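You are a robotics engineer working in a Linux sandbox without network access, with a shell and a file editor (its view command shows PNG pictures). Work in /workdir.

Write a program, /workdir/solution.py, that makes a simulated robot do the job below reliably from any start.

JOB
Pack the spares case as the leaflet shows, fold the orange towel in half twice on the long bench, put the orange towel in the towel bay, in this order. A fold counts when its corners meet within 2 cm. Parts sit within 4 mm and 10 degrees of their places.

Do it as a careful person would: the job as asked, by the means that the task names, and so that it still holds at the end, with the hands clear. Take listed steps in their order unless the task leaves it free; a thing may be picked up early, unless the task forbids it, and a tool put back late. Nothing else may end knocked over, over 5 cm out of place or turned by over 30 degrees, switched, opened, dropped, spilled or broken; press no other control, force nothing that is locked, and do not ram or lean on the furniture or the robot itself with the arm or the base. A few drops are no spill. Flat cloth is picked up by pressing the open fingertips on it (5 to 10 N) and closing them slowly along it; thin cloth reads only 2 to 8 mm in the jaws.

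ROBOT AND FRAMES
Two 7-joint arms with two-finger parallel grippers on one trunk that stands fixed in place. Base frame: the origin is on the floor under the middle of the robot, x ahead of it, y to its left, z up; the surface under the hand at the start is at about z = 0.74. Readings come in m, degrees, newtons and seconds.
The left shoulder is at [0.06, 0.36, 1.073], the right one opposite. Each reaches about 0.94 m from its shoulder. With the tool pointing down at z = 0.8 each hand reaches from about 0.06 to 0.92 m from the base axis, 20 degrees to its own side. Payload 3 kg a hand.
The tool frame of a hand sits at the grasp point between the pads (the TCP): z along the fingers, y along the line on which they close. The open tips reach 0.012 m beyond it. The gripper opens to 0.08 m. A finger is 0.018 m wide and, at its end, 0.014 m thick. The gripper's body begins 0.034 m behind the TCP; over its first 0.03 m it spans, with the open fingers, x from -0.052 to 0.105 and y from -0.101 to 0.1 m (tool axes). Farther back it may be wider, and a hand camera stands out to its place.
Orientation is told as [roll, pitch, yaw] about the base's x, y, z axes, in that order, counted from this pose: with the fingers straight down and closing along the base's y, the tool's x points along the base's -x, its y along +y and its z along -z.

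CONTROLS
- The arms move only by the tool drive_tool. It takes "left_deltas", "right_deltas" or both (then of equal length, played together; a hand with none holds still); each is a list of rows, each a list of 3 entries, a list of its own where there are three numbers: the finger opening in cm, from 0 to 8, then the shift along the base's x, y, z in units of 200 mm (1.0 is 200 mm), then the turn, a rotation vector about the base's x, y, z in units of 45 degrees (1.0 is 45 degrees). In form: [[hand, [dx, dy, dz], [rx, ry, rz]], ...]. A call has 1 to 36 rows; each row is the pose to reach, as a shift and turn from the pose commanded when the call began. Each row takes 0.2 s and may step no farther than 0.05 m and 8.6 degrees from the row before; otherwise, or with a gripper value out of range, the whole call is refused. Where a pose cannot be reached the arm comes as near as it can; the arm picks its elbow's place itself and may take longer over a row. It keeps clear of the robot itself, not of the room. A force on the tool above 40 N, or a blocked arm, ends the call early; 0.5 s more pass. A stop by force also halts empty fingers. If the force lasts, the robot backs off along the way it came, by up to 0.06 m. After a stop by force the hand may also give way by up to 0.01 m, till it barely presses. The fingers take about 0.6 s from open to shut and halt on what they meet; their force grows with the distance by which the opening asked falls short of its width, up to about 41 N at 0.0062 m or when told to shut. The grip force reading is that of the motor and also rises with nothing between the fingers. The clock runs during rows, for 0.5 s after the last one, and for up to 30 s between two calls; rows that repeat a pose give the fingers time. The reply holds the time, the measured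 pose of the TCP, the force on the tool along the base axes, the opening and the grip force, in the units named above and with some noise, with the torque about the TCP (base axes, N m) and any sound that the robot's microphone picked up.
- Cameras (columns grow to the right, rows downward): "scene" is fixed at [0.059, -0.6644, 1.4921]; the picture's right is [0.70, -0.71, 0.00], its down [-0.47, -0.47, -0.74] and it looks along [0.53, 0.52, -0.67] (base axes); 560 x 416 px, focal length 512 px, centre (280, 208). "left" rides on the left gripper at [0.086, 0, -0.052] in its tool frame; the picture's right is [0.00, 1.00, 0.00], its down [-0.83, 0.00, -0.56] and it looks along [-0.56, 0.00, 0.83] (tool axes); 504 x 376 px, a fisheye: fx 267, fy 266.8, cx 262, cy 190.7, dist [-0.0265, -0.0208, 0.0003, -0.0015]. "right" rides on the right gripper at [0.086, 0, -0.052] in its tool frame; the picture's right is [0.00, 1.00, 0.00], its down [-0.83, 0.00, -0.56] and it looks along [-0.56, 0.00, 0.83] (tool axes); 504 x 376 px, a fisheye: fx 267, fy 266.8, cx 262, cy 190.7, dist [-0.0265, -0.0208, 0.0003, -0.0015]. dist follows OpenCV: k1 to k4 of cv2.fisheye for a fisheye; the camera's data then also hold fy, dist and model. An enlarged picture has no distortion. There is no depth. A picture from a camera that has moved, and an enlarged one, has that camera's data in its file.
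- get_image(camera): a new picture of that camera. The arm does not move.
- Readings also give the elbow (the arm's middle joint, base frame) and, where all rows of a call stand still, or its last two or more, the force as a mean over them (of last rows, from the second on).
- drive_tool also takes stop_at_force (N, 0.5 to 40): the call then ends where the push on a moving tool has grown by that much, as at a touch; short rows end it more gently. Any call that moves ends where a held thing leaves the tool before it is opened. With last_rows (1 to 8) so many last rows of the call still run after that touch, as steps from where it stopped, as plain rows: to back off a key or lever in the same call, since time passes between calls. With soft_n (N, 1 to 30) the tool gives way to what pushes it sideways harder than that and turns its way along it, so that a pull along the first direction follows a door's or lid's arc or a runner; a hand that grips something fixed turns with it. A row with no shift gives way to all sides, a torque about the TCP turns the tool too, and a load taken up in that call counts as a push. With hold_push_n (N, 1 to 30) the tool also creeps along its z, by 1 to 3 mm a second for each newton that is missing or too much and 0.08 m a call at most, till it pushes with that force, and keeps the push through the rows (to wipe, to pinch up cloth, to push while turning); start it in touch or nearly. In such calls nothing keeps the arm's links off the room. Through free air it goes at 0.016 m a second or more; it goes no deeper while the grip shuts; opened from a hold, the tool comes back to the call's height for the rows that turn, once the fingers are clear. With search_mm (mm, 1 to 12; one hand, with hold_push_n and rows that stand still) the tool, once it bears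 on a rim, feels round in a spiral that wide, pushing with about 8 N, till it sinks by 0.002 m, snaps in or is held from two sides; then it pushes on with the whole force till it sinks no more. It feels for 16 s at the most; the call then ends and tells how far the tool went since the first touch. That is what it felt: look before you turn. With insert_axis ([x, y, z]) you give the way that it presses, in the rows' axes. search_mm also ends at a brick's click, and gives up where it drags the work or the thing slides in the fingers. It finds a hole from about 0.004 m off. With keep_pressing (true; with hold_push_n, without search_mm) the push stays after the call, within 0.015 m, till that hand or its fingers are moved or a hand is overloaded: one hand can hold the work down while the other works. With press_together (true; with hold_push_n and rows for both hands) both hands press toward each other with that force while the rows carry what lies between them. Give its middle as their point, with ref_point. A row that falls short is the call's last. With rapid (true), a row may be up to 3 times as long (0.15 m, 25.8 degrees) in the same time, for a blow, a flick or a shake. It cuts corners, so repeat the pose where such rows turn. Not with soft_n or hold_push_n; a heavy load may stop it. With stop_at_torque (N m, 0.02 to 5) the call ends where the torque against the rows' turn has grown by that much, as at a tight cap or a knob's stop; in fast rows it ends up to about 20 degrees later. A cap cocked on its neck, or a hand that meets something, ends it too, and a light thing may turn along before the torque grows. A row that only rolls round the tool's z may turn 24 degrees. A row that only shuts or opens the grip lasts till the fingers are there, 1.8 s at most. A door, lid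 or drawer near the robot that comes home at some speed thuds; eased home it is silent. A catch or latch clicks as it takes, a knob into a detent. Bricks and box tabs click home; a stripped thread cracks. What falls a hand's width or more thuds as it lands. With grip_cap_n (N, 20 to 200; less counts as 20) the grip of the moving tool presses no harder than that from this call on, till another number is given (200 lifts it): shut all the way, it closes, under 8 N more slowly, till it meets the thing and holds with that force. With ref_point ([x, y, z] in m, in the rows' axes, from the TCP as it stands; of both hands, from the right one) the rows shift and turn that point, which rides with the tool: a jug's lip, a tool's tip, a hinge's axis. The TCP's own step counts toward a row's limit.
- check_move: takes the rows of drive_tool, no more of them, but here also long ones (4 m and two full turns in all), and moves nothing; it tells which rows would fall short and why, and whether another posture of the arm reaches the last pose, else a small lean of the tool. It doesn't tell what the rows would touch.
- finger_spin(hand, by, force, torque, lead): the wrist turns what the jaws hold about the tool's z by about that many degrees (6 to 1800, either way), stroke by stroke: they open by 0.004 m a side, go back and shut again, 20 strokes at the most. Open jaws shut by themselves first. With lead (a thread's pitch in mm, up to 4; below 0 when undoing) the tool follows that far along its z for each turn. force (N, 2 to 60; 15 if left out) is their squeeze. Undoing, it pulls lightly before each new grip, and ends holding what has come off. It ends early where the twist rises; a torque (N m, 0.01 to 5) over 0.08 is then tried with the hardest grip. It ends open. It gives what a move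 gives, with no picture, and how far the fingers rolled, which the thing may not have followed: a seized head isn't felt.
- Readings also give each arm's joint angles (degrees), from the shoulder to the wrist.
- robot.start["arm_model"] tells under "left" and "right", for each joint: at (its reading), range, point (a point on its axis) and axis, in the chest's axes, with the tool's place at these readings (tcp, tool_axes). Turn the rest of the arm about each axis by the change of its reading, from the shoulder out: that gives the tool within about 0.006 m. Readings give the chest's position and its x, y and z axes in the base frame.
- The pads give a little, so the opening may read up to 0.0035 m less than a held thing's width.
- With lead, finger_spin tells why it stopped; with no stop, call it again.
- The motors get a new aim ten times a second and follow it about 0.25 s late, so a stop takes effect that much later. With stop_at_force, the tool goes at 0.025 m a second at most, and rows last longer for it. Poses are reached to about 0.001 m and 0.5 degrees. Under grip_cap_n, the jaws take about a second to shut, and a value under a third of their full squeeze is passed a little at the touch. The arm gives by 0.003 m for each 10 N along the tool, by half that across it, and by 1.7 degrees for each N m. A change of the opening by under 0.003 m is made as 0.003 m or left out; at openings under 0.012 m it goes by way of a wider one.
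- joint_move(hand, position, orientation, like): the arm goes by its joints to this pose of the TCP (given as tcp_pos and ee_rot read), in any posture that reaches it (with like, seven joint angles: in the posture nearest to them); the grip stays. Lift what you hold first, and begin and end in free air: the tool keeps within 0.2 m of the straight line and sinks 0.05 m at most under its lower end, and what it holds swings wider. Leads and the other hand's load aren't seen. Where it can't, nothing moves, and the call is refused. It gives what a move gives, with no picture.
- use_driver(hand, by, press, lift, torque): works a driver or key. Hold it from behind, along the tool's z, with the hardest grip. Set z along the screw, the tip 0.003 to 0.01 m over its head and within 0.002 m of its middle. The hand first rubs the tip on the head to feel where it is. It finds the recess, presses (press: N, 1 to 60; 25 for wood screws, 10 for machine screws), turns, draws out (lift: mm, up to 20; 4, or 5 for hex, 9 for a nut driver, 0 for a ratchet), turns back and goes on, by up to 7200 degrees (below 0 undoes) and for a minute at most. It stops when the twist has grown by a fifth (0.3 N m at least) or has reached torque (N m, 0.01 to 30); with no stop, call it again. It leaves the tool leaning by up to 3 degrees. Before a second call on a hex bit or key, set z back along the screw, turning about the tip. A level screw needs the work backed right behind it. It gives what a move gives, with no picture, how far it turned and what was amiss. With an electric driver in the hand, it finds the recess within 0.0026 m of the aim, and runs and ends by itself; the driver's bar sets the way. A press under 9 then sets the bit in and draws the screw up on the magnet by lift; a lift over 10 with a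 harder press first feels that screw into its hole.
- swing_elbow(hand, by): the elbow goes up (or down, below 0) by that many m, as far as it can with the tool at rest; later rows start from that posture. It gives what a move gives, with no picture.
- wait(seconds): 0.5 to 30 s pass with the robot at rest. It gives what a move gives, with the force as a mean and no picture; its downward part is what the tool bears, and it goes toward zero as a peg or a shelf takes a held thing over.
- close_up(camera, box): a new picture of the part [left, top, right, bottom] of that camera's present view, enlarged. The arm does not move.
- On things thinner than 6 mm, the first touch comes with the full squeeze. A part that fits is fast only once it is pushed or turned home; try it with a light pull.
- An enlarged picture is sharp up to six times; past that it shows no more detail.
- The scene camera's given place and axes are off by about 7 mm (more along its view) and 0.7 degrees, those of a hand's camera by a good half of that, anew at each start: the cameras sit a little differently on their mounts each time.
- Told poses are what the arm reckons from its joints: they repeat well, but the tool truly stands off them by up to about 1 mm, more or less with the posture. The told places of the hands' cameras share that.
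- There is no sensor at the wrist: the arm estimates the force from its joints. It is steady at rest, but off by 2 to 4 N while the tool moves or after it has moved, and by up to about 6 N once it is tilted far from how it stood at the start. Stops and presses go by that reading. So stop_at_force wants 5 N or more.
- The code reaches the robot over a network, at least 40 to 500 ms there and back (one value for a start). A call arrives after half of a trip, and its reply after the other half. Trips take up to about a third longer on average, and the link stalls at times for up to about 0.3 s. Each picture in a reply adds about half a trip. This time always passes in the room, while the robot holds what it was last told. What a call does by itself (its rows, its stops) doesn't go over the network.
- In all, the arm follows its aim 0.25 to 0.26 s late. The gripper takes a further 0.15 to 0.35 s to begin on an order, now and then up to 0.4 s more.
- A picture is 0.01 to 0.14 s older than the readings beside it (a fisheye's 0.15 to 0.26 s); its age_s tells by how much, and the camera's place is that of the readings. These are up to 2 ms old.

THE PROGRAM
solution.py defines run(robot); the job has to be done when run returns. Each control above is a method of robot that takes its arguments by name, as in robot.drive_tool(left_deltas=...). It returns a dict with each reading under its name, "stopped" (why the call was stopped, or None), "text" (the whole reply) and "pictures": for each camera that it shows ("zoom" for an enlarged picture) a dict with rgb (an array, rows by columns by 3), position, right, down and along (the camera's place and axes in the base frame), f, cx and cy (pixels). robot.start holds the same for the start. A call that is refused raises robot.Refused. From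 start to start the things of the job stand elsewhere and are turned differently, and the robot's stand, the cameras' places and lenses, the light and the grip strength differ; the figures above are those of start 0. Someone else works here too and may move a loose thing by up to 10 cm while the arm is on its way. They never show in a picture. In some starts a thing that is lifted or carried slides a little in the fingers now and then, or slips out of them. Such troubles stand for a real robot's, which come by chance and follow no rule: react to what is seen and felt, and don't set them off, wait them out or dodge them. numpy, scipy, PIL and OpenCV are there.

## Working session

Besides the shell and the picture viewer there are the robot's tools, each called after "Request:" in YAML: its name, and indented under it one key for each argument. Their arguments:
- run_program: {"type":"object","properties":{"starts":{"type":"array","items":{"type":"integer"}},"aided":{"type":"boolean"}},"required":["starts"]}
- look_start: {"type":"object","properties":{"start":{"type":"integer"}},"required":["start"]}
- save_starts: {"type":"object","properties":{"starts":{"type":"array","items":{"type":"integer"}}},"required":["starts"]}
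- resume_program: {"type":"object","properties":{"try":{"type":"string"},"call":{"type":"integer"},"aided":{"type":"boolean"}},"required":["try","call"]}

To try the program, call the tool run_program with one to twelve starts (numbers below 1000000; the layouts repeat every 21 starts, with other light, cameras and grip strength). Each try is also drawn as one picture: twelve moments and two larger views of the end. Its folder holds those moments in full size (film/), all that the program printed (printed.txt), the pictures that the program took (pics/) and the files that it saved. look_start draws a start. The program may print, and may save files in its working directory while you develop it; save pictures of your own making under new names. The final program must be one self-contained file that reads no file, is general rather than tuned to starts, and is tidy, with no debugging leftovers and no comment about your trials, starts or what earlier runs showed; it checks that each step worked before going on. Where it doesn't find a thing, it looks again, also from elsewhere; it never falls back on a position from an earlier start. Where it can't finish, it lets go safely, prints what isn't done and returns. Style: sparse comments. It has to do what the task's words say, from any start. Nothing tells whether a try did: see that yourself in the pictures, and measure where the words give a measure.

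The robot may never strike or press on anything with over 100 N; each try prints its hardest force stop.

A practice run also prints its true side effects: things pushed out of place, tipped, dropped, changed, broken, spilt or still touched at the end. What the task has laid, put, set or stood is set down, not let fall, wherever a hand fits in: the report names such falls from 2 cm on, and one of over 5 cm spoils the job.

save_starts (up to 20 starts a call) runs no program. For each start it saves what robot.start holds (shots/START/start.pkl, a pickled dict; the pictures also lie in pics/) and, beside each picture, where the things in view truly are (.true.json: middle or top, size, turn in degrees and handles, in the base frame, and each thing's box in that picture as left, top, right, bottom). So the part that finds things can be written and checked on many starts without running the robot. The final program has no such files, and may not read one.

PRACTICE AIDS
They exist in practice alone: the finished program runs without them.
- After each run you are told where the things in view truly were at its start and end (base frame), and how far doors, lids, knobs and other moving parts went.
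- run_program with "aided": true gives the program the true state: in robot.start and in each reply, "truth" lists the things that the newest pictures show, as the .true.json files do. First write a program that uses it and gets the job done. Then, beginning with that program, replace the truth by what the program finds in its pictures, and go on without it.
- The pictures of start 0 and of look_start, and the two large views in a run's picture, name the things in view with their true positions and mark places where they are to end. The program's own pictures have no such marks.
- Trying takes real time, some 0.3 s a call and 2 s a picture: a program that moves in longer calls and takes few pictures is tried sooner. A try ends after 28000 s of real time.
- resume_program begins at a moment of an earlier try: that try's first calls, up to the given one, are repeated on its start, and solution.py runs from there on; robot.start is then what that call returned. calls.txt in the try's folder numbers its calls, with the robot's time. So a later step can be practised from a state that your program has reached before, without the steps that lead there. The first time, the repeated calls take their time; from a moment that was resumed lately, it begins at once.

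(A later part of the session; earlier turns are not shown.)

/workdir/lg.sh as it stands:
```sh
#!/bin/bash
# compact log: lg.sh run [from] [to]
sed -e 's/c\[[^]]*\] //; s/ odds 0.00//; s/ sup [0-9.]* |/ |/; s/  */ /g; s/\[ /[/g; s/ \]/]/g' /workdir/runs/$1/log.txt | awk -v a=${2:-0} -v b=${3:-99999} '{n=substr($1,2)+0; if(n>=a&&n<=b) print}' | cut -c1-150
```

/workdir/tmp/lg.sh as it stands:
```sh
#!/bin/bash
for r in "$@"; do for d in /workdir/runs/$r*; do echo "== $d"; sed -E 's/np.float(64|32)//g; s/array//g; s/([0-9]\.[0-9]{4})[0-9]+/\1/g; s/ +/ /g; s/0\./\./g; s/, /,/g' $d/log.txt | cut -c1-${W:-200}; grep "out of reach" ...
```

Request:
run_program:
  starts: [10,8,15]
  aided: true

```text
start 10: the program ran to its end; ended at 427 s after 179 calls; force stops 0; side effects: none; picture: runs/059_start10/film.png
truly, at the start (base frame, m): yellow spares case middle [0.541, -0.5, 0.755], turned 154.0 degrees; green grease pot middle [0.505, 0.188, 0.764], turned -163.0 degrees; orange seal pot middle [0.437, 0.019, 0.755], turned -176.0 degrees; blue line spool middle [0.342, 0.073, 0.759], turned 31.0 degrees; teal defog bottle middle [0.7, 0.202, 0.754], turned -88.0 degrees; marker beacon middle [0.615, 0.135, 0.779], turned 48.0 degrees; black valve stopper middle [0.609, 0.081, 0.763], turned -161.0 degrees; brass valve insert middle [0.557, 0.061, 0.76], turned 10.0 degrees; pink mouthpiece middle [0.576, 0.248, 0.751], turned -174.0 degrees; purple torch battery middle [0.695, 0.066, 0.749], turned -13.0 degrees; inflator nipple middle [0.515, 0.068, 0.769], turned 118.0 degrees; orange towel middle [0.604, -0.104, 0.756], its own corners [[0.584, -0.166, 0.743], [0.504, -0.104, 0.757], [0.556, 0.004, 0.743], [0.736, -0.166, 0.776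]], 44% lying open; long bench top [0.699, -0.69, 0.74], turned -90.0 degrees; towel bay top [0.505, -0.573, 0.745], turned 154.0 degrees; spares board middle [0.505, 0.14, 0.748], turned -90.0 degrees
truly, at the end (base frame, m): yellow spares case middle [0.541, -0.5, 0.755], turned 154.0 degrees; green grease pot middle [0.505, 0.188, 0.764], turned -163.0 degrees; orange seal pot middle [0.448, 0.02, 0.756], turned -176.0 degrees; blue line spool middle [0.342, 0.073, 0.759], turned 31.0 degrees; teal defog bottle middle [0.7, 0.202, 0.754], turned -88.0 degrees; marker beacon middle [0.615, 0.135, 0.779], turned 48.0 degrees; black valve stopper middle [0.609, 0.081, 0.763], turned -161.0 degrees; brass valve insert middle [0.557, 0.061, 0.76], turned 10.0 degrees; pink mouthpiece middle [0.576, 0.248, 0.751], turned -174.0 degrees; purple torch battery middle [0.695, 0.066, 0.749], turned -13.0 degrees; inflator nipple middle [0.515, 0.068, 0.769], turned 118.0 degrees; orange towel middle [0.506, -0.561, 0.76], its own corners [[0.433, -0.56, 0.752], [0.434, -0.564, 0.748], [0.41, -0.57, 0.757], [0.403, -0.587, 0.748]], 28% lying open; long bench top [0.699, -0.69, 0.74], turned -90.0 degrees; towel bay top [0.505, -0.573, 0.745], turned 154.0 degrees

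start 8: the program crashed; ended at 751 s after 265 calls; force stops 11, the hardest at 48 N; side effects: none; picture: runs/059_start8/film.png
truly, at the start (base frame, m): yellow spares case middle [0.636, -0.51, 0.755], turned -179.0 degrees; green grease pot middle [0.572, 0.05, 0.761], turned -25.0 degrees; orange seal pot middle [0.46, 0.073, 0.768], turned -42.0 degrees; blue line spool middle [0.701, 0.188, 0.761], turned -76.0 degrees; teal defog bottle middle [0.621, 0.116, 0.782], turned 69.0 degrees; marker beacon middle [0.701, 0.067, 0.779], turned 116.0 degrees; black valve stopper middle [0.417, 0.219, 0.763], turned 156.0 degrees; brass valve insert middle [0.563, 0.131, 0.76], turned 10.0 degrees; pink mouthpiece middle [0.594, 0.208, 0.767], turned 89.0 degrees; purple torch battery middle [0.478, 0.193, 0.78], turned -77.0 degrees; inflator nipple middle [0.414, 0.175, 0.769], turned -26.0 degrees; orange towel middle [0.655, -0.126, 0.758], its own corners [[0.623, -0.179, 0.743], [0.562, -0.099, 0.744], [0.608, -0.082, 0.78], [0.781, -0.211, 0.743]], 38% lying open; long bench top [0.749, -0.69, 0.74], turned -90.0 degrees; towel bay top [0.638, -0.592, 0.745], turned -179.0 degrees; spares board middle [0.566, 0.143, 0.748], turned -93.0 degrees
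truly, at the end (base frame, m): yellow spares case middle [0.636, -0.51, 0.755], turned -179.0 degrees; green grease pot middle [0.579, 0.055, 0.762], turned -6.0 degrees; orange seal pot middle [0.46, 0.073, 0.768], turned -42.0 degrees; blue line spool middle [0.701, 0.188, 0.761], turned -76.0 degrees; teal defog bottle middle [0.621, 0.116, 0.782], turned 69.0 degrees; marker beacon middle [0.701, 0.067, 0.779], turned 116.0 degrees; black valve stopper middle [0.417, 0.219, 0.763], turned 156.0 degrees; brass valve insert middle [0.563, 0.131, 0.76], turned 10.0 degrees; pink mouthpiece middle [0.594, 0.208, 0.767], turned 89.0 degrees; purple torch battery middle [0.478, 0.193, 0.78], turned -77.0 degrees; inflator nipple middle [0.414, 0.175, 0.769], turned -26.0 degrees; orange towel middle [0.53, -0.056, 0.751], its own corners [[0.697, -0.112, 0.765], [0.594, 0.036, 0.743], [0.355, -0.037, 0.757], [0.596, -0.112, 0.759]], 46% lying open; long bench top [0.749, -0.69, 0.74], turned -90.0 degrees; towel bay top [0.638, -0.592, 0.745], turned -179.0 degrees; spares board middle [0.566, 0.143, 0.748], turned -93.0 degrees
Starting on the towel again: the left arm cannot be parked.
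dev limit

start 15: the program crashed; ended at 758 s after 263 calls; force stops 1, the hardest at 40 N; side effects: spares towel is still touched; picture: runs/059_start15/film.png
truly, at the start (base frame, m): yellow spares case middle [0.858, -0.28, 0.755], turned -118.0 degrees; green grease pot middle [0.264, 0.14, 0.761], turned 101.0 degrees; orange seal pot middle [0.45, 0.052, 0.755], turned 46.0 degrees; blue line spool middle [0.537, 0.216, 0.761], turned -76.0 degrees; teal defog bottle middle [0.414, 0.23, 0.782], turned -98.0 degrees; marker beacon middle [0.471, 0.376, 0.771], turned -22.0 degrees; black valve stopper middle [0.33, 0.158, 0.763], turned -45.0 degrees; brass valve insert middle [0.467, 0.163, 0.76], turned -180.0 degrees; pink mouthpiece middle [0.342, 0.11, 0.767], turned -138.0 degrees; purple torch battery middle [0.4, 0.299, 0.772], turned 90.0 degrees; inflator nipple middle [0.332, 0.228, 0.761], turned 133.0 degrees; orange towel middle [0.683, 0.076, 0.764], its own corners [[0.704, 0.031, 0.743], [0.601, 0.037, 0.753], [0.591, 0.103, 0.771], [0.776, 0.043, 0.748]], 27% lying open; long bench top [1.159, -0.241, 0.74], turned -45.0 degrees; towel bay top [0.931, -0.318, 0.745], turned -118.0 degrees; spares board middle [0.435, 0.209, 0.748], turned -45.0 degrees; spares leaflet middle [0.904, 0.315, 0.873], turned -48.0 degrees
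truly, at the end (base frame, m): yellow spares case middle [0.858, -0.28, 0.755], turned -118.0 degrees; green grease pot middle [0.264, 0.14, 0.761], turned 101.0 degrees; orange seal pot middle [0.997, -0.017, 0.756], turned 47.0 degrees; blue line spool middle [0.537, 0.216, 0.761], turned -76.0 degrees; teal defog bottle middle [0.414, 0.23, 0.782], turned -98.0 degrees; marker beacon middle [0.471, 0.376, 0.771], turned -22.0 degrees; black valve stopper middle [0.33, 0.158, 0.763], turned -45.0 degrees; brass valve insert middle [0.467, 0.163, 0.76], turned -180.0 degrees; pink mouthpiece middle [0.342, 0.11, 0.767], turned -138.0 degrees; purple torch battery middle [0.4, 0.299, 0.772], turned 90.0 degrees; inflator nipple middle [0.332, 0.228, 0.761], turned 133.0 degrees; orange towel middle [0.599, 0.025, 0.744], its own corners [[0.579, -0.133, 0.743], [0.409, 0.025, 0.745], [0.613, 0.212, 0.743], [0.77, 0.031, 0.743]], 90% lying open; long bench top [1.159, -0.241, 0.74], turned -45.0 degrees; towel bay top [0.931, -0.318, 0.745], turned -118.0 degrees; spares leaflet middle [0.904, 0.315, 0.873], turned -48.0 degrees; spares board middle [0.435, 0.209, 0.748], turned -45.0 degrees
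truly, parts that move: door lever turns from 0 (shut) to 40 (open) degrees: -0 at the start, -0 to -0 on the way, -0 at the end; door turns from 0 (shut) to 100 (open) degrees: 0 at the start, 0 to 0 on the way, 0 at the end
dev limit
```

```bash
cd /workdir; for r in 10 8 15; do echo == $r; ./lg.sh 059_start$r; done
```

```text
== 10
[26] find line spool line spool tilt 21.4 sc 1.13 con 0.86 m 0.83 odds -0.06 | err [-0. 1.3 0.2] ttilt 20
[26] find seal pot seal pot tilt 92.7 sc 0.98 con 0.78 m 0.62 odds -0.05 | err [-0. 0.7 1.] ttilt 90
[26] find grease pot grease pot tilt 0.3 sc 1.08 con 0.78 m 0.77 | err [0.4 0.5 0.1] ttilt 0
[26] find mouthpiece mouthpiece tilt 87.1 sc 1.03 con 0.70 m 0.97 odds -0.05 | err [0.6 -0.4 0.7] ttilt 84
[26] find marker beacon marker beacon tilt 0.2 sc 1.02 con 0.77 m 0.63 | err [0.3 0. 0.6] ttilt 0
[26] find defog bottle defog bottle tilt 89.7 sc 1.15 con 0.84 m 0.90 odds -0.05 | err [0.3 0. 0.7] ttilt 90
[26] find valve insert valve insert tilt 0.2 sc 0.96 con 0.75 m 0.53 | err [-0.2 0.4 -0.8] ttilt 0
[26] find torch battery torch battery tilt 88.9 sc 1.07 con 0.75 m 0.93 odds -0.05 | err [0.3 -0.1 0.6] ttilt 90
[26] find valve stopper valve stopper tilt 0.3 sc 1.15 con 0.77 m 0.95 | err [0.1 0.1 -0.3] ttilt 0
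[26] find inflator nipple inflator nipple tilt 0.3 sc 0.50 con 0.42 m 0.23 | err [0. 0.3 0.6] ttilt 0
[33] LOOK 1 t=51 [0.623 -0.104] sides [185 206 229 185] stray 58 TRUE d [101 120 152 172 240 248] z [3 17 3 36]
[33] spread_by_edge False
[37] pinch True [('r', [0.716, -0.145], 0.0046)]
[40] spread_by_tip None
[46] LOOK 1 t=88 [0.577 -0.094] sides [265 279 280 246] stray 90 TRUE d [160 192 199 274 274 385] z [4 3 3 10]
[52] pinch True [('l', [0.416, -0.08], 0.0043), ('r', [0.602, -0.22], 0.0041)]
[56] lay None
[56] spread_by_edge True
[63] LOOK 1 t=133 [0.595 -0.121] sides [278 278 247 277] stray 11 TRUE d [244 267 268 278 366 382] z [7 3 3 8]
[69] pinch True [('l', [0.668, 0.012], 0.0038), ('r', [0.717, -0.217], 0.0041)]
[73] lay None
[73] spread_by_edge True
[80] LOOK 1 t=181 [0.625 -0.132] sides [279 280 265 270] stray 8 TRUE d [264 266 272 277 381 382] z [6 3 3 9]
[86] pinch True [('l', [0.627, -0.015], 0.0049), ('r', [0.626, -0.251], 0.0041)]
[90] lay None
[90] fold_once True
[97] LOOK 2 t=232 [0.54 -0.163] sides [282 136 277 142] stray 6 TRUE d [5 9 271 276 276 281] z [13 4 7 18]
[97] is_strip True
[103] pinch True [('l', [0.619, -0.054], 0.0041), ('r', [0.67, -0.129], 0.0035)]
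[106] fold_again True
[113] LOOK 4 t=270 [0.486 -0.196] sides [148 136 139 139] stray 6 TRUE d [3 5 5 20 21 25] z [9 4 24 15]
[113] gap 27.5 [27. 5.]
[115] unwind right True [-148 43 117 139 -41 70 -6] -> [-40 -18 2 141 0 57 -39] 4.8s
[119] pinch True [('l', [0.438, -0.181], 0.0064)]
[129] LOOK 4 t=310 [0.462 -0.207] sides [165 141 137 138] stray 14 TRUE d [4 17 20 22 36 40] z [8 3 21 3]
[129] gap 21.5 [21.5 1.]
[134] pinch True [('l', [0.398, -0.197], 0.0072)]
[144] LOOK 4 t=344 [0.44 -0.22] sides [163 143 135 136] stray 15 TRUE d [2 20 24 25 41 42] z [8 3 22 3]
[144] gap 19.2 [19. 3.]
[149] pinch True [('l', [0.374, -0.22], 0.0064)]
[159] LOOK 4 t=380 [0.419 -0.231] sides [165 145 134 134] stray 14 TRUE d [5 20 26 30 42 47] z [7 3 17 3]
[159] gap 16.5 [16.5 1.]
[159] FOLDED t=380
[165] case sup 0.64 shift [-2. 1.5] -0.27 [0.9 2.]
[169] pinch True [('r', [0.423, -0.235], 0.0157)]
[173] stow None
[179] LOOK 4 t=426 [0.504 -0.568] sides [141 143 142 134] stray 9 TRUE d [4 18 25 25 39 40] z [12 8 17 8]
[179] gap 12.5 [12.5 0.5]
[179] in_bay True
[179] put_away True
[179] stowed True
[179] END towel TRUE d [4 18 25 25 39 40] z [12 8 17 8] t 426.3 real 1223.9643392562866
== 8
[26] find line spool line spool tilt 0.5 sc 1.23 con 0.88 m 0.90 | err [0.6 1.1 0.6] ttilt 0
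[26] find seal pot seal pot tilt 0.4 sc 0.95 con 0.78 m 0.45 | err [-0. 1.1 0.6] ttilt 0
[26] find grease pot grease pot tilt 19.1 sc 1.05 con 0.79 m 0.81 odds -0.06 | err [-0. 1.3 0.3] ttilt 17
[26] find mouthpiece mouthpiece tilt 0.2 sc 1.18 con 0.75 m 1.08 | err [0.7 1.3 0.6] ttilt 0
[26] find marker beacon marker beacon tilt 0.3 sc 0.96 con 0.73 m 0.60 | err [0. 0.8 1.] ttilt 0
[26] find defog bottle defog bottle tilt 0.3 sc 1.01 con 0.78 m 0.59 | err [0. 0.6 0.7] ttilt 0
[26] find valve insert valve insert tilt 0.1 sc 1.01 con 0.84 m 0.41 | err [-0.2 1.4 0.2] ttilt 0
[26] find torch battery torch battery tilt 0.0 sc 1.09 con 0.88 m 0.52 | err [0.7 1.6 1.] ttilt 0
[26] find valve stopper valve stopper tilt 0.1 sc 0.99 con 0.72 m 0.69 | err [0.7 1.2 0.7] ttilt 0
[26] find inflator nipple inflator nipple tilt 0.1 sc 0.52 con 0.44 m 0.19 | err [0.4 1.3 1.1] ttilt 0
[33] LOOK 1 t=59 [0.67 -0.136] sides [160 226 175 162] stray 28 TRUE d [49 98 101 161 216 246] z [3 4 40 3]
[35] unwind left True [35 38 -6 88 11 48 -41] -> [26 38 5 87 2 48 -36] 2.2s
[40] pinch True [('l', [0.689, -0.084], 0.007), ('r', [0.749, -0.2], 0.0047)]
[44] lay None
[44] spread_by_edge True
[51] LOOK 1 t=124 [0.603 -0.125] sides [256 276 183 269] stray 98 TRUE d [68 208 230 235 264 275] z [3 2 3 3]
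[57] pinch True [('l', [0.664, -0.033], 0.0043), ('r', [0.489, -0.187], 0.0043)]
[61] lay None
[61] spread_by_edge True
[68] LOOK 1 t=191 [0.553 -0.172] sides [209 310 177 136] stray 41 TRUE d [8 233 238 241 242 300] z [3 3 30 8]
[70] SHORT pinch [('left', 'row 3: the arm would meet the other arm; short by 0.005 m and 0.0 degrees')]
[71] pinch False [('l', [0.464, -0.071], 0.0403), ('r', [0.632, -0.155], 0.04)]
[71] spread_by_edge True
[77] LOOK 1 t=215 [0.554 -0.171] sides [232 319 167 113] stray 41 TRUE d [8 233 238 241 242 300] z [3 3 30 8]
[83] pinch True [('l', [0.631, -0.139], 0.008), ('r', [0.52, -0.295], 0.0035)]
[88] lay None
[88] spread_by_edge True
[95] LOOK 1 t=281 [0.635 -0.109] sides [280 405 167 108] stray 39 TRUE d [18 246 247 254 262 372] z [3 3 23 4]
[95] spread_by_edge False
[99] pinch True [('r', [0.721, -0.235], 0.0045)]
[102] spread_by_tip None
[108] LOOK 1 t=318 [0.549 -0.128] sides [335 106 179 240] stray 37 TRUE d [40 185 187 199 238 269] z [31 3 22 33]
[108] spread_by_edge False
[113] pinch True [('l', [0.686, -0.063], 0.0043)]
[116] spread_by_tip None
[123] LOOK 1 t=368 [0.531 -0.049] sides [201 77 385 251] stray 49 TRUE d [101 148 179 233 246 332] z [23 3 43 19]
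[125] unwind right True [-48 -56 83 146 68 73 52] -> [26 -7 11 152 15 38 87] 3.2s
[137] pinch False [('l', [0.571, 0.012], 0.04), ('r', [0.388, -0.038], 0.0403)]
[137] spread_by_edge True
[141] unwind left True [-126 82 115 135 -67 102 12] -> [-41 -18 2 141 1 57 -39] 5.5s
[147] LOOK 1 t=433 [0.531 -0.049] sides [81 381 261 201] stray 52 TRUE d [101 148 180 250 252 350] z [25 3 17 19]
[151] unwind left True [-132 71 113 136 -60 92 8] -> [-39 -18 1 141 0 57 -39] 4.7s
[151] pinch False [('l', [0.568, 0.012], 0.04), ('r', [0.389, -0.029], 0.04)]
[151] spread_by_edge True
[157] LOOK 1 t=460 [0.531 -0.049] sides [80 386 268 194] stray 56 TRUE d [101 148 180 250 252 350] z [25 3 17 19]
[159] unwind right True [35 -6 -1 150 26 39 67] -> [35 -6 -1 150 26 39 67] 1.1s
[162] unwind left True [-132 71 113 136 -60 92 8] -> [-40 -18 2 141 0 57 -39] 5.1s
[162] pinch False [('l', [0.57, 0.011], 0.04), ('r', [0.39, -0.029], 0.04)]
[162] spread_by_edge True
[168] LOOK 1 t=488 [0.531 -0.049] sides [80 385 263 197] stray 52 TRUE d [101 148 180 250 252 350] z [25 3 17 19]
[170] unwind right True [44 -6 -9 150 25 38 68] -> [44 -6 -9 151 25 38 68] 1.9s
[173] unwind left True [-132 71 113 136 -60 91 8] -> [-40 -18 1 141 0 57 -39] 5.4s
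[173] pinch False [('l', [0.569, 0.011], 0.04), ('r', [0.39, -0.029], 0.04)]
[173] spread_by_edge True
[179] LOOK 1 t=520 [0.531 -0.049] sides [79 383 262 201] stray 53 TRUE d [101 148 180 250 252 350] z [25 3 17 19]
[181] unwind right True [53 -6 -18 150 23 38 69] -> [53 -6 -18 151 23 38 69] 1.9s
[183] unwind left False [-135 63 113 136 -56 86 6] -> [-135 63 113 136 -56 86 6] 0.0s
[183] TROUBLE in pinch : the left arm cannot be parked
[183] TROUBLE in spread_by_edge : the left arm cannot be parked
[183] TROUBLE in fold_twice : the left arm cannot be parked
[191] unwind left True [-137 61 113 136 -54 83 4] -> [-40 -18 1 142 0 57 -38] 5.0s
[197] LOOK 1 t=560 [0.531 -0.049] sides [81 377 260 200] stray 50 TRUE d [101 148 180 250 252 350] z [25 3 17 19]
[199] unwind right True [53 -6 -18 150 24 38 69] -> [53 -6 -18 151 24 38 69] 1.9s
[202] unwind left True [-132 69 113 135 -59 92 9] -> [-40 -18 2 141 0 57 -39] 5.9s
[202] pinch False [('l', [0.568, 0.012], 0.04), ('r', [0.39, -0.029], 0.04)]
[202] spread_by_edge True
[208] LOOK 1 t=592 [0.531 -0.049] sides [80 383 262 199] stray 52 TRUE d [101 148 180 250 252 350] z [25 3 17 19]
[210] unwind right True [62 -6 -28 151 22 37 71] -> [46 -6 -12 151 25 38 69] 1.8s
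[213] unwind left True [-132 71 113 136 -61 92 8] -> [-39 -18 1 141 0 57 -38] 5.8s
[213] pinch False [('l', [0.571, 0.012], 0.04), ('r', [0.391, -0.029], 0.04)]
[213] spread_by_edge True
[219] LOOK 1 t=622 [0.531 -0.049] sides [80 382 260 202] stray 52 TRUE d [101 148 180 250 252 350] z [25 3 17 19]
[221] unwind right True [56 -6 -22 151 23 38 68] -> [45 -6 -10 151 24 38 68] 1.6s
[224] unwind left True [-133 70 113 136 -59 91 8] -> [-39 -18 1 141 0 57 -39] 5.2s
[224] pinch False [('l', [0.57, 0.011], 0.04), ('r', [0.39, -0.029], 0.04)]
[224] spread_by_edge True
[230] LOOK 1 t=652 [0.531 -0.049] sides [80 381 263 196] stray 51 TRUE d [101 148 180 250 252 350] z [25 3 17 19]
[232] unwind right True [53 -6 -18 151 24 37 69] -> [53 -6 -18 151 24 38 69] 1.9s
[235] unwind left True [-132 69 113 136 -60 90 8] -> [-39 -18 0 141 0 57 -38] 5.1s
[235] pinch False [('l', [0.57, 0.011], 0.04), ('r', [0.39, -0.029], 0.04)]
[235] spread_by_edge True
[241] LOOK 1 t=682 [0.53 -0.049] sides [79 385 265 196] stray 53 TRUE d [101 148 180 250 252 350] z [25 3 17 19]
[243] unwind right True [63 -6 -28 151 22 37 71] -> [43 -6 -9 151 25 38 68] 2.6s
[246] unwind left True [-132 72 113 136 -61 92 8] -> [-39 -18 1 142 1 56 -39] 4.9s
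[246] pinch False [('l', [0.57, 0.011], 0.04), ('r', [0.39, -0.029], 0.04)]
[246] spread_by_edge True
[252] LOOK 1 t=713 [0.531 -0.049] sides [79 379 258 199] stray 49 TRUE d [101 148 180 250 252 350] z [25 3 17 19]
[254] unwind right True [53 -6 -18 151 23 38 70] -> [53 -6 -18 150 23 38 69] 1.9s
[257] unwind left True [-132 71 113 136 -60 91 8] -> [-39 -18 0 141 0 57 -38] 5.7s
[257] pinch False [('l', [0.569, 0.012], 0.04), ('r', [0.39, -0.028], 0.04)]
[257] spread_by_edge True
[263] LOOK 1 t=744 [0.531 -0.049] sides [79 386 264 198] stray 53 TRUE d [101 148 180 250 252 350] z [25 3 17 19]
[264] END towel TRUE d [101 148 180 250 252 350] z [25 3 17 19] t 750.5 real 1699.8553800582886
== 15
[26] find line spool line spool tilt 0.6 sc 1.21 con 0.87 m 0.87 | err [-0.7 0. 0.7] ttilt 0
[26] find seal pot seal pot tilt 91.2 sc 0.87 con 0.73 m 0.48 odds -0.05 | err [-0.8 0.2 1.] ttilt 90
[26] find grease pot grease pot tilt 16.2 sc 0.95 con 0.76 m 0.70 odds -0.06 | err [-0.9 0.5 1.1] ttilt 16
[26] find mouthpiece mouthpiece tilt 0.2 sc 1.03 con 0.62 m 1.04 | err [-1.6 -0.3 0.1] ttilt 0
[26] find marker beacon marker beacon tilt 0.5 sc 0.91 con 0.70 m 0.57 | err [-0.8 -0. 1.4] ttilt 0
[26] find defog bottle defog bottle tilt 0.4 sc 0.96 con 0.77 m 0.50 | err [-1.2 -0.3 0.1] ttilt 0
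[26] find valve insert valve insert tilt 0.0 sc 0.89 con 0.75 m 0.34 | err [-0.4 0.3 -0.1] ttilt 0
[26] find torch battery torch battery tilt 0.1 sc 0.99 con 0.80 m 0.48 | err [-1.4 0.1 1.3] ttilt 0
[26] find valve stopper valve stopper tilt 0.2 sc 0.93 con 0.76 m 0.43 | err [-0.6 -0.4 0.5] ttilt 0
[26] find inflator nipple inflator nipple tilt 0.3 sc 0.52 con 0.45 m 0.19 | err [-0.3 -0.4 0.4] ttilt 0
[33] LOOK 1 t=51 [0.692 0.069] sides [225 133 171 121] stray 59 TRUE d [67 73 103 134 175 194] z [3 13 31 8]
[33] spread_by_edge False
[38] pinch True [('l', [0.627, 0.096], 0.0076)]
[41] spread_by_tip None
[48] LOOK 1 t=95 [0.612 0.039] sides [359 139 271 164] stray 92 TRUE d [68 103 166 166 265 331] z [3 35 27 3]
[54] pinch True [('l', [0.674, 0.148], 0.0053), ('r', [0.709, 0.043], 0.0044)]
[55] SHORT through [('left', 'row 13: the arm would meet the other arm; short by 0.013 m and 1.0 degrees')]
[56] SHORT through [('left', 'row 1: the arm would meet the other arm; short by 0.023 m and 2.0 degrees')]
[59] lay None
[59] spread_by_edge True
[66] LOOK 1 t=153 [0.598 0.015] sides [187 260 325 154] stray 48 TRUE d [58 161 223 256 273 326] z [3 10 3 3]
[72] pinch True [('l', [0.629, 0.142], 0.0057), ('r', [0.708, 0.061], 0.003)]
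[76] lay None
[76] spread_by_edge True
[83] LOOK 1 t=203 [0.594 0.024] sides [269 214 279 161] stray 13 TRUE d [60 141 246 261 271 312] z [3 11 3 3]
[89] pinch True [('l', [0.652, 0.144], 0.0041), ('r', [0.52, 0.043], 0.0048)]
[93] lay None
[93] spread_by_edge True
[100] LOOK 1 t=258 [0.595 -0.026] sides [270 266 260 282] stray 16 TRUE d [238 266 272 277 365 378] z [3 3 4 3]
[106] pinch True [('l', [0.596, 0.126], 0.0041), ('r', [0.442, -0.039], 0.0046)]
[111] lay None
[111] spread_by_edge True
[118] LOOK 1 t=311 [0.546 -0.015] sides [244 274 280 280] stray 47 TRUE d [235 269 273 279 367 380] z [-5 5 4 3]
[124] pinch True [('l', [0.694, -0.012], 0.0044), ('r', [0.532, -0.17], 0.0039)]
[129] lay None
[129] spread_by_edge True
[136] LOOK 1 t=366 [0.601 0.036] sides [258 253 274 284] stray 14 TRUE d [254 254 269 269 361 378] z [3 5 4 4]
[142] pinch True [('l', [0.746, 0.041], 0.0039), ('r', [0.587, -0.115], 0.0032)]
[146] lay None
[146] spread_by_edge True
[153] LOOK 1 t=409 [0.594 0.029] sides [259 276 266 266] stray 6 TRUE d [253 262 266 275 369 378] z [7 4 4 4]
[159] pinch True [('l', [0.74, 0.033], 0.0044), ('r', [0.591, -0.125], 0.0046)]
[163] lay None
[163] spread_by_edge True
[170] LOOK 1 t=464 [0.571 0.039] sides [275 271 257 267] stray 9 TRUE d [239 261 271 275 367 373] z [14 7 4 4]
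[176] pinch True [('l', [0.645, -0.029], 0.0041), ('r', [0.563, -0.112], 0.0046)]
[177] SHORT through [('left', 'row 18: the arm would meet the other arm; short by 0.01 m and 4.0 degrees')]
[180] lay None
[180] spread_by_edge True
[187] LOOK 1 t=518 [0.586 0.035] sides [222 182 253 216] stray 29 TRUE d [120 175 238 244 245 291] z [3 3 3 5]
[193] pinch True [('l', [0.703, 0.069], 0.0044), ('r', [0.568, -0.074], 0.0039)]
[198] lay None
[198] spread_by_edge True
[205] LOOK 1 t=576 [0.588 0.04] sides [273 277 273 263] stray 9 TRUE d [252 260 265 276 370 374] z [3 4 4 4]
[211] pinch True [('l', [0.735, 0.043], 0.0041), ('r', [0.586, -0.113], 0.0048)]
[215] lay None
[215] spread_by_edge True
[222] LOOK 1 t=624 [0.583 0.038] sides [278 278 261 277] stray 10 TRUE d [251 263 273 277 376 377] z [3 4 4 5]
[228] pinch True [('l', [0.733, 0.03], 0.0044), ('r', [0.578, -0.116], 0.0032)]
[232] lay None
[232] spread_by_edge True
[239] LOOK 1 t=672 [0.576 0.034] sides [271 273 279 269] stray 20 TRUE d [257 264 266 275 374 377] z [13 3 6 6]
[245] pinch True [('l', [0.731, 0.035], 0.0044), ('r', [0.56, -0.119], 0.0046)]
[250] lay None
[250] spread_by_edge True
[257] LOOK 1 t=732 [0.592 0.035] sides [280 277 261 277] stray 6 TRUE d [260 270 273 274 379 382] z [3 5 3 4]
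[259] unwind right True [18 13 0 125 0 41 -26] -> [-17 16 35 125 -14 42 -16] 1.8s
[263] END towel TRUE d [232 240 252 277 347 361] z [3 5 3 3] t 757.8 real 2390.409601211548
```

View /workdir/runs/059_start10/film.png

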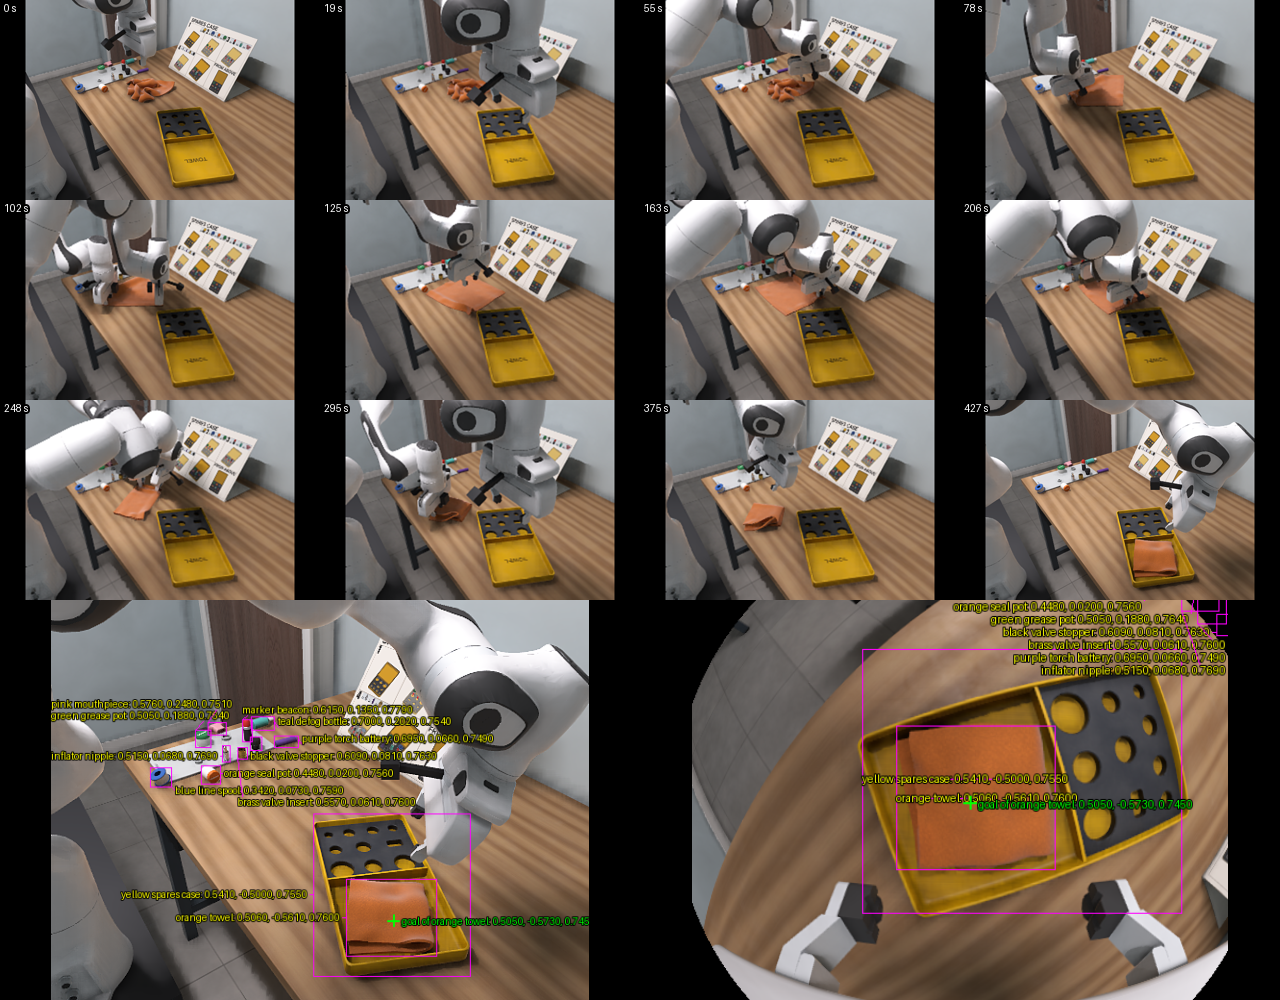

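```bash
cd /workdir; cat src/60_cloth.py
```

```text
# ---------------------------------------------------------------- seeing the towel

class Corner:
    """A tip of the towel's outline: the directions and lengths of its two edges, and how like a real corner it is."""

    def __init__(self, point, ways, lengths, score):
        self.point, self.ways, self.lengths, self.score = point, ways, lengths, score
        self.inward = unit(ways[0] + ways[1])


class Cloth:
    """The towel from above: its outline, and its height over the bench from the parallax of its weave."""
    CELL, HALF, PITCH = 0.00125, 0.27, 0.002

    def __init__(self, views, middle, level):
        self.views = views
        steps = np.arange(-self.HALF, self.HALF, self.CELL)
        self.origin = middle[:2] - self.HALF
        self.xy = np.dstack(np.meshgrid(middle[0] + steps, middle[1] + steps))
        votes, sights, bench, weaves = 0, 0, True, []
        for view in views:
            pixels = view.project(self.plane(level))
            seen = view.sees(pixels)
            tone = view.tone() - wood_tone(view.sample(view.tone(), pixels)[seen])
            orange = (tone[..., 0] > 0.15) & (tone[..., 1] < 0.05) & (tone[..., 1] > -0.75)
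            wood = norm(tone[..., :2]) < 0.1
            plain = ndimage.binary_erosion(orange, iterations=3) | ndimage.binary_erosion(wood, iterations=5)
            grey = np.log(np.float32(view.rgb).mean(-1) + 5)
            weaves.append(np.tanh((blur(grey, 0.7) - blur(grey, 2.2)) / 0.015) * (plain & ~view.hidden))
            votes += seen * view.sample(np.float32(orange), pixels)
            sights += seen
            bench &= seen & (view.sample(np.float32(wood), pixels) > 0.5)
        mask = cv2.morphologyEx(np.uint8(votes > 0.6 * sights), cv2.MORPH_OPEN, np.ones((3, 3)))
        contours, _ = cv2.findContours(mask, cv2.RETR_EXTERNAL, cv2.CHAIN_APPROX_NONE)
        contour = max(contours, key=cv2.contourArea, default=None)
        self.area = 0 if contour is None else cv2.contourArea(contour) * self.CELL ** 2
        if self.area < 0.004:
            raise Trouble("the towel is not in sight")
        self.mask = cv2.drawContours(np.zeros_like(mask), [contour], 0, 1, -1) > 0
        self.whole = not (ndimage.binary_dilation(self.mask, iterations=3) & ~ndimage.binary_erosion(sights > 0)).any()
        self.centre = at(self.xy[self.mask].mean(0), BENCH)
        self.outline = self.trace(self.origin + contour[:, 0] * self.CELL)
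        self.height = self.relief(views, weaves, ndimage.binary_erosion(bench, iterations=16))
        self.corners = self.find_corners()

    def plane(self, height):
        return np.dstack([self.xy, np.full(self.xy.shape[:2], BENCH + height)])

    def trace(self, points):
        """Evenly spaced points, anticlockwise."""
        if cv2.contourArea(np.float32(points), True) < 0:
            points = points[::-1]
        points = ndimage.gaussian_filter1d(points, 1.2, axis=0, mode="wrap")
        run = np.r_[0, np.cumsum(norm(np.diff(points, axis=0)))]
        even = np.arange(0, run[-1], self.PITCH)
        return np.c_[np.interp(even, run, points[:, 0]), np.interp(even, run, points[:, 1]), np.full(len(even), BENCH)]

    def relief(self, views, weaves, wood):
        levels = np.arange(-0.008, 0.052, 0.0015)
        match = []
        for level in levels:
            layers = [view.sample(weave, view.project(self.plane(level))) for view, weave in zip(views, weaves)]
            power = sum(layer ** 2 for layer in layers)
            agreement = blur(sum(layers) ** 2 - power, 3.2) / (blur(power, 3.2) + 0.05)
            match.append(agreement + 0.7 * blur(agreement, 8))
        match = np.array(match)
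        fine = np.arange(levels[0], 0.008, 0.0002)
        on_wood = ndimage.map_coordinates(match[:, wood].sum(1), [(fine - levels[0]) / 0.0015])
        return ndimage.median_filter(levels[match.argmax(0)], 5) - fine[on_wood.argmax()]

    def read(self, grid, points):
        cells = np.rint((np.asarray(points)[..., :2] - self.origin) / self.CELL).astype(int).clip(0, len(grid) - 1)
        return grid[cells[..., 1], cells[..., 0]]

    def find_corners(self):
        line = self.outline
        ahead, behind = (unit(np.roll(line, -k, axis=0) - line) for k in (11, -11))
        tip = np.where(np.cross(ahead, behind)[:, 2] > 0, angle(ahead, behind), 180)
        corners = []
        for i in np.nonzero((tip < 128) & (tip == ndimage.minimum_filter1d(tip, 17, mode="wrap")))[0]:
            sides = [line[(i + sign * np.arange(140)) % len(line)] for sign in (1, -1)]
            ways = [unit(side[13:20].mean(0) - side[3:8].mean(0)) for side in sides]
            point = line[i] - 0.001 * unit(ways[0] + ways[1])
            lengths, rough = [], 0
            for side, way, sign in zip(sides, ways, (1, -1)):
                along = unit(side[8:] - side[:-8])
                bent = angle(along[2:], unit(side[10:] - point)) > 28
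                lengths.append(norm(side[(bent.argmax() if bent.any() else 130) + 6] - point))
                rough += np.abs((side[2:20] - point) @ np.cross(UP, way)).mean()
            patch = [point + a * ways[0] + b * ways[1] for a in (0.01, 0.02, 0.03) for b in (0.01, 0.02, 0.03)]
            thick = max(np.median(self.read(self.height, patch)) - 0.007, 0)
            score = np.exp(-((angle(*ways) - 90) / 20) ** 2 - (rough / 0.006) ** 2) / (1 + (thick / 0.005) ** 2)
            corners.append(Corner(point, ways, lengths, score))
        return corners

    def quad(self):
        """Corners of the four straight sides that fit the outline, and how far the outline strays from them."""
        line = self.outline[:, :2]
        box = cv2.boxPoints(cv2.minAreaRect(np.float32(line))).astype(float)
        sides = []
        for a, b in zip(box, np.roll(box, -1, axis=0)):
            along = unit(b - a)
            run, off = (line - a) @ along / norm(b - a), np.abs((line - a) @ [-along[1], along[0]])
            near = line[(run > 0.1) & (run < 0.9) & (off < 0.03)]
            if len(near) < 10:
                return np.c_[box, np.full(4, BENCH)], 1.0
            vx, vy, x, y = cv2.fitLine(np.float32(near), cv2.DIST_L1, 0, 1e-4, 1e-3).ravel()
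            sides.append([-vy, vx, vx * y - vy * x])
        sides = np.array(sides, float)
        corners = np.array([np.linalg.lstsq(sides[[i - 1, i], :2], sides[[i - 1, i], 2])[0] for i in range(4)])
        stray = max(norm(line - corners[:, None]).min(1).max(), np.abs(line @ sides[:, :2].T - sides[:, 2]).min(1).max())
        return np.c_[corners, np.full(4, BENCH)], stray

    def top_edge(self, origin, inward, along):
        """How far inward from a point the edge of the top layer lies: the first line met on the way out."""
        depths, slants = np.arange(0.07, -0.014, -0.0005), np.linspace(-0.35, 0.35, 15)
        run = np.linspace(0.008, 0.034, 30)
        points = origin + (depths[:, None] + slants[:, None, None] * run)[..., None] * inward + run[:, None] * along
        strength = 0
        for view in self.views:
            tone = view.sample(view.tone(), view.project(points)).mean(2)
            strength += (ndimage.gaussian_filter1d(tone, 1.2, axis=1, order=1) ** 2).sum(-1)
        best = np.sqrt(strength.max(0) / len(self.views))
        peaks = (best == ndimage.maximum_filter1d(best, 13)) & (best > 0.026)
        return depths[peaks.argmax()]
```

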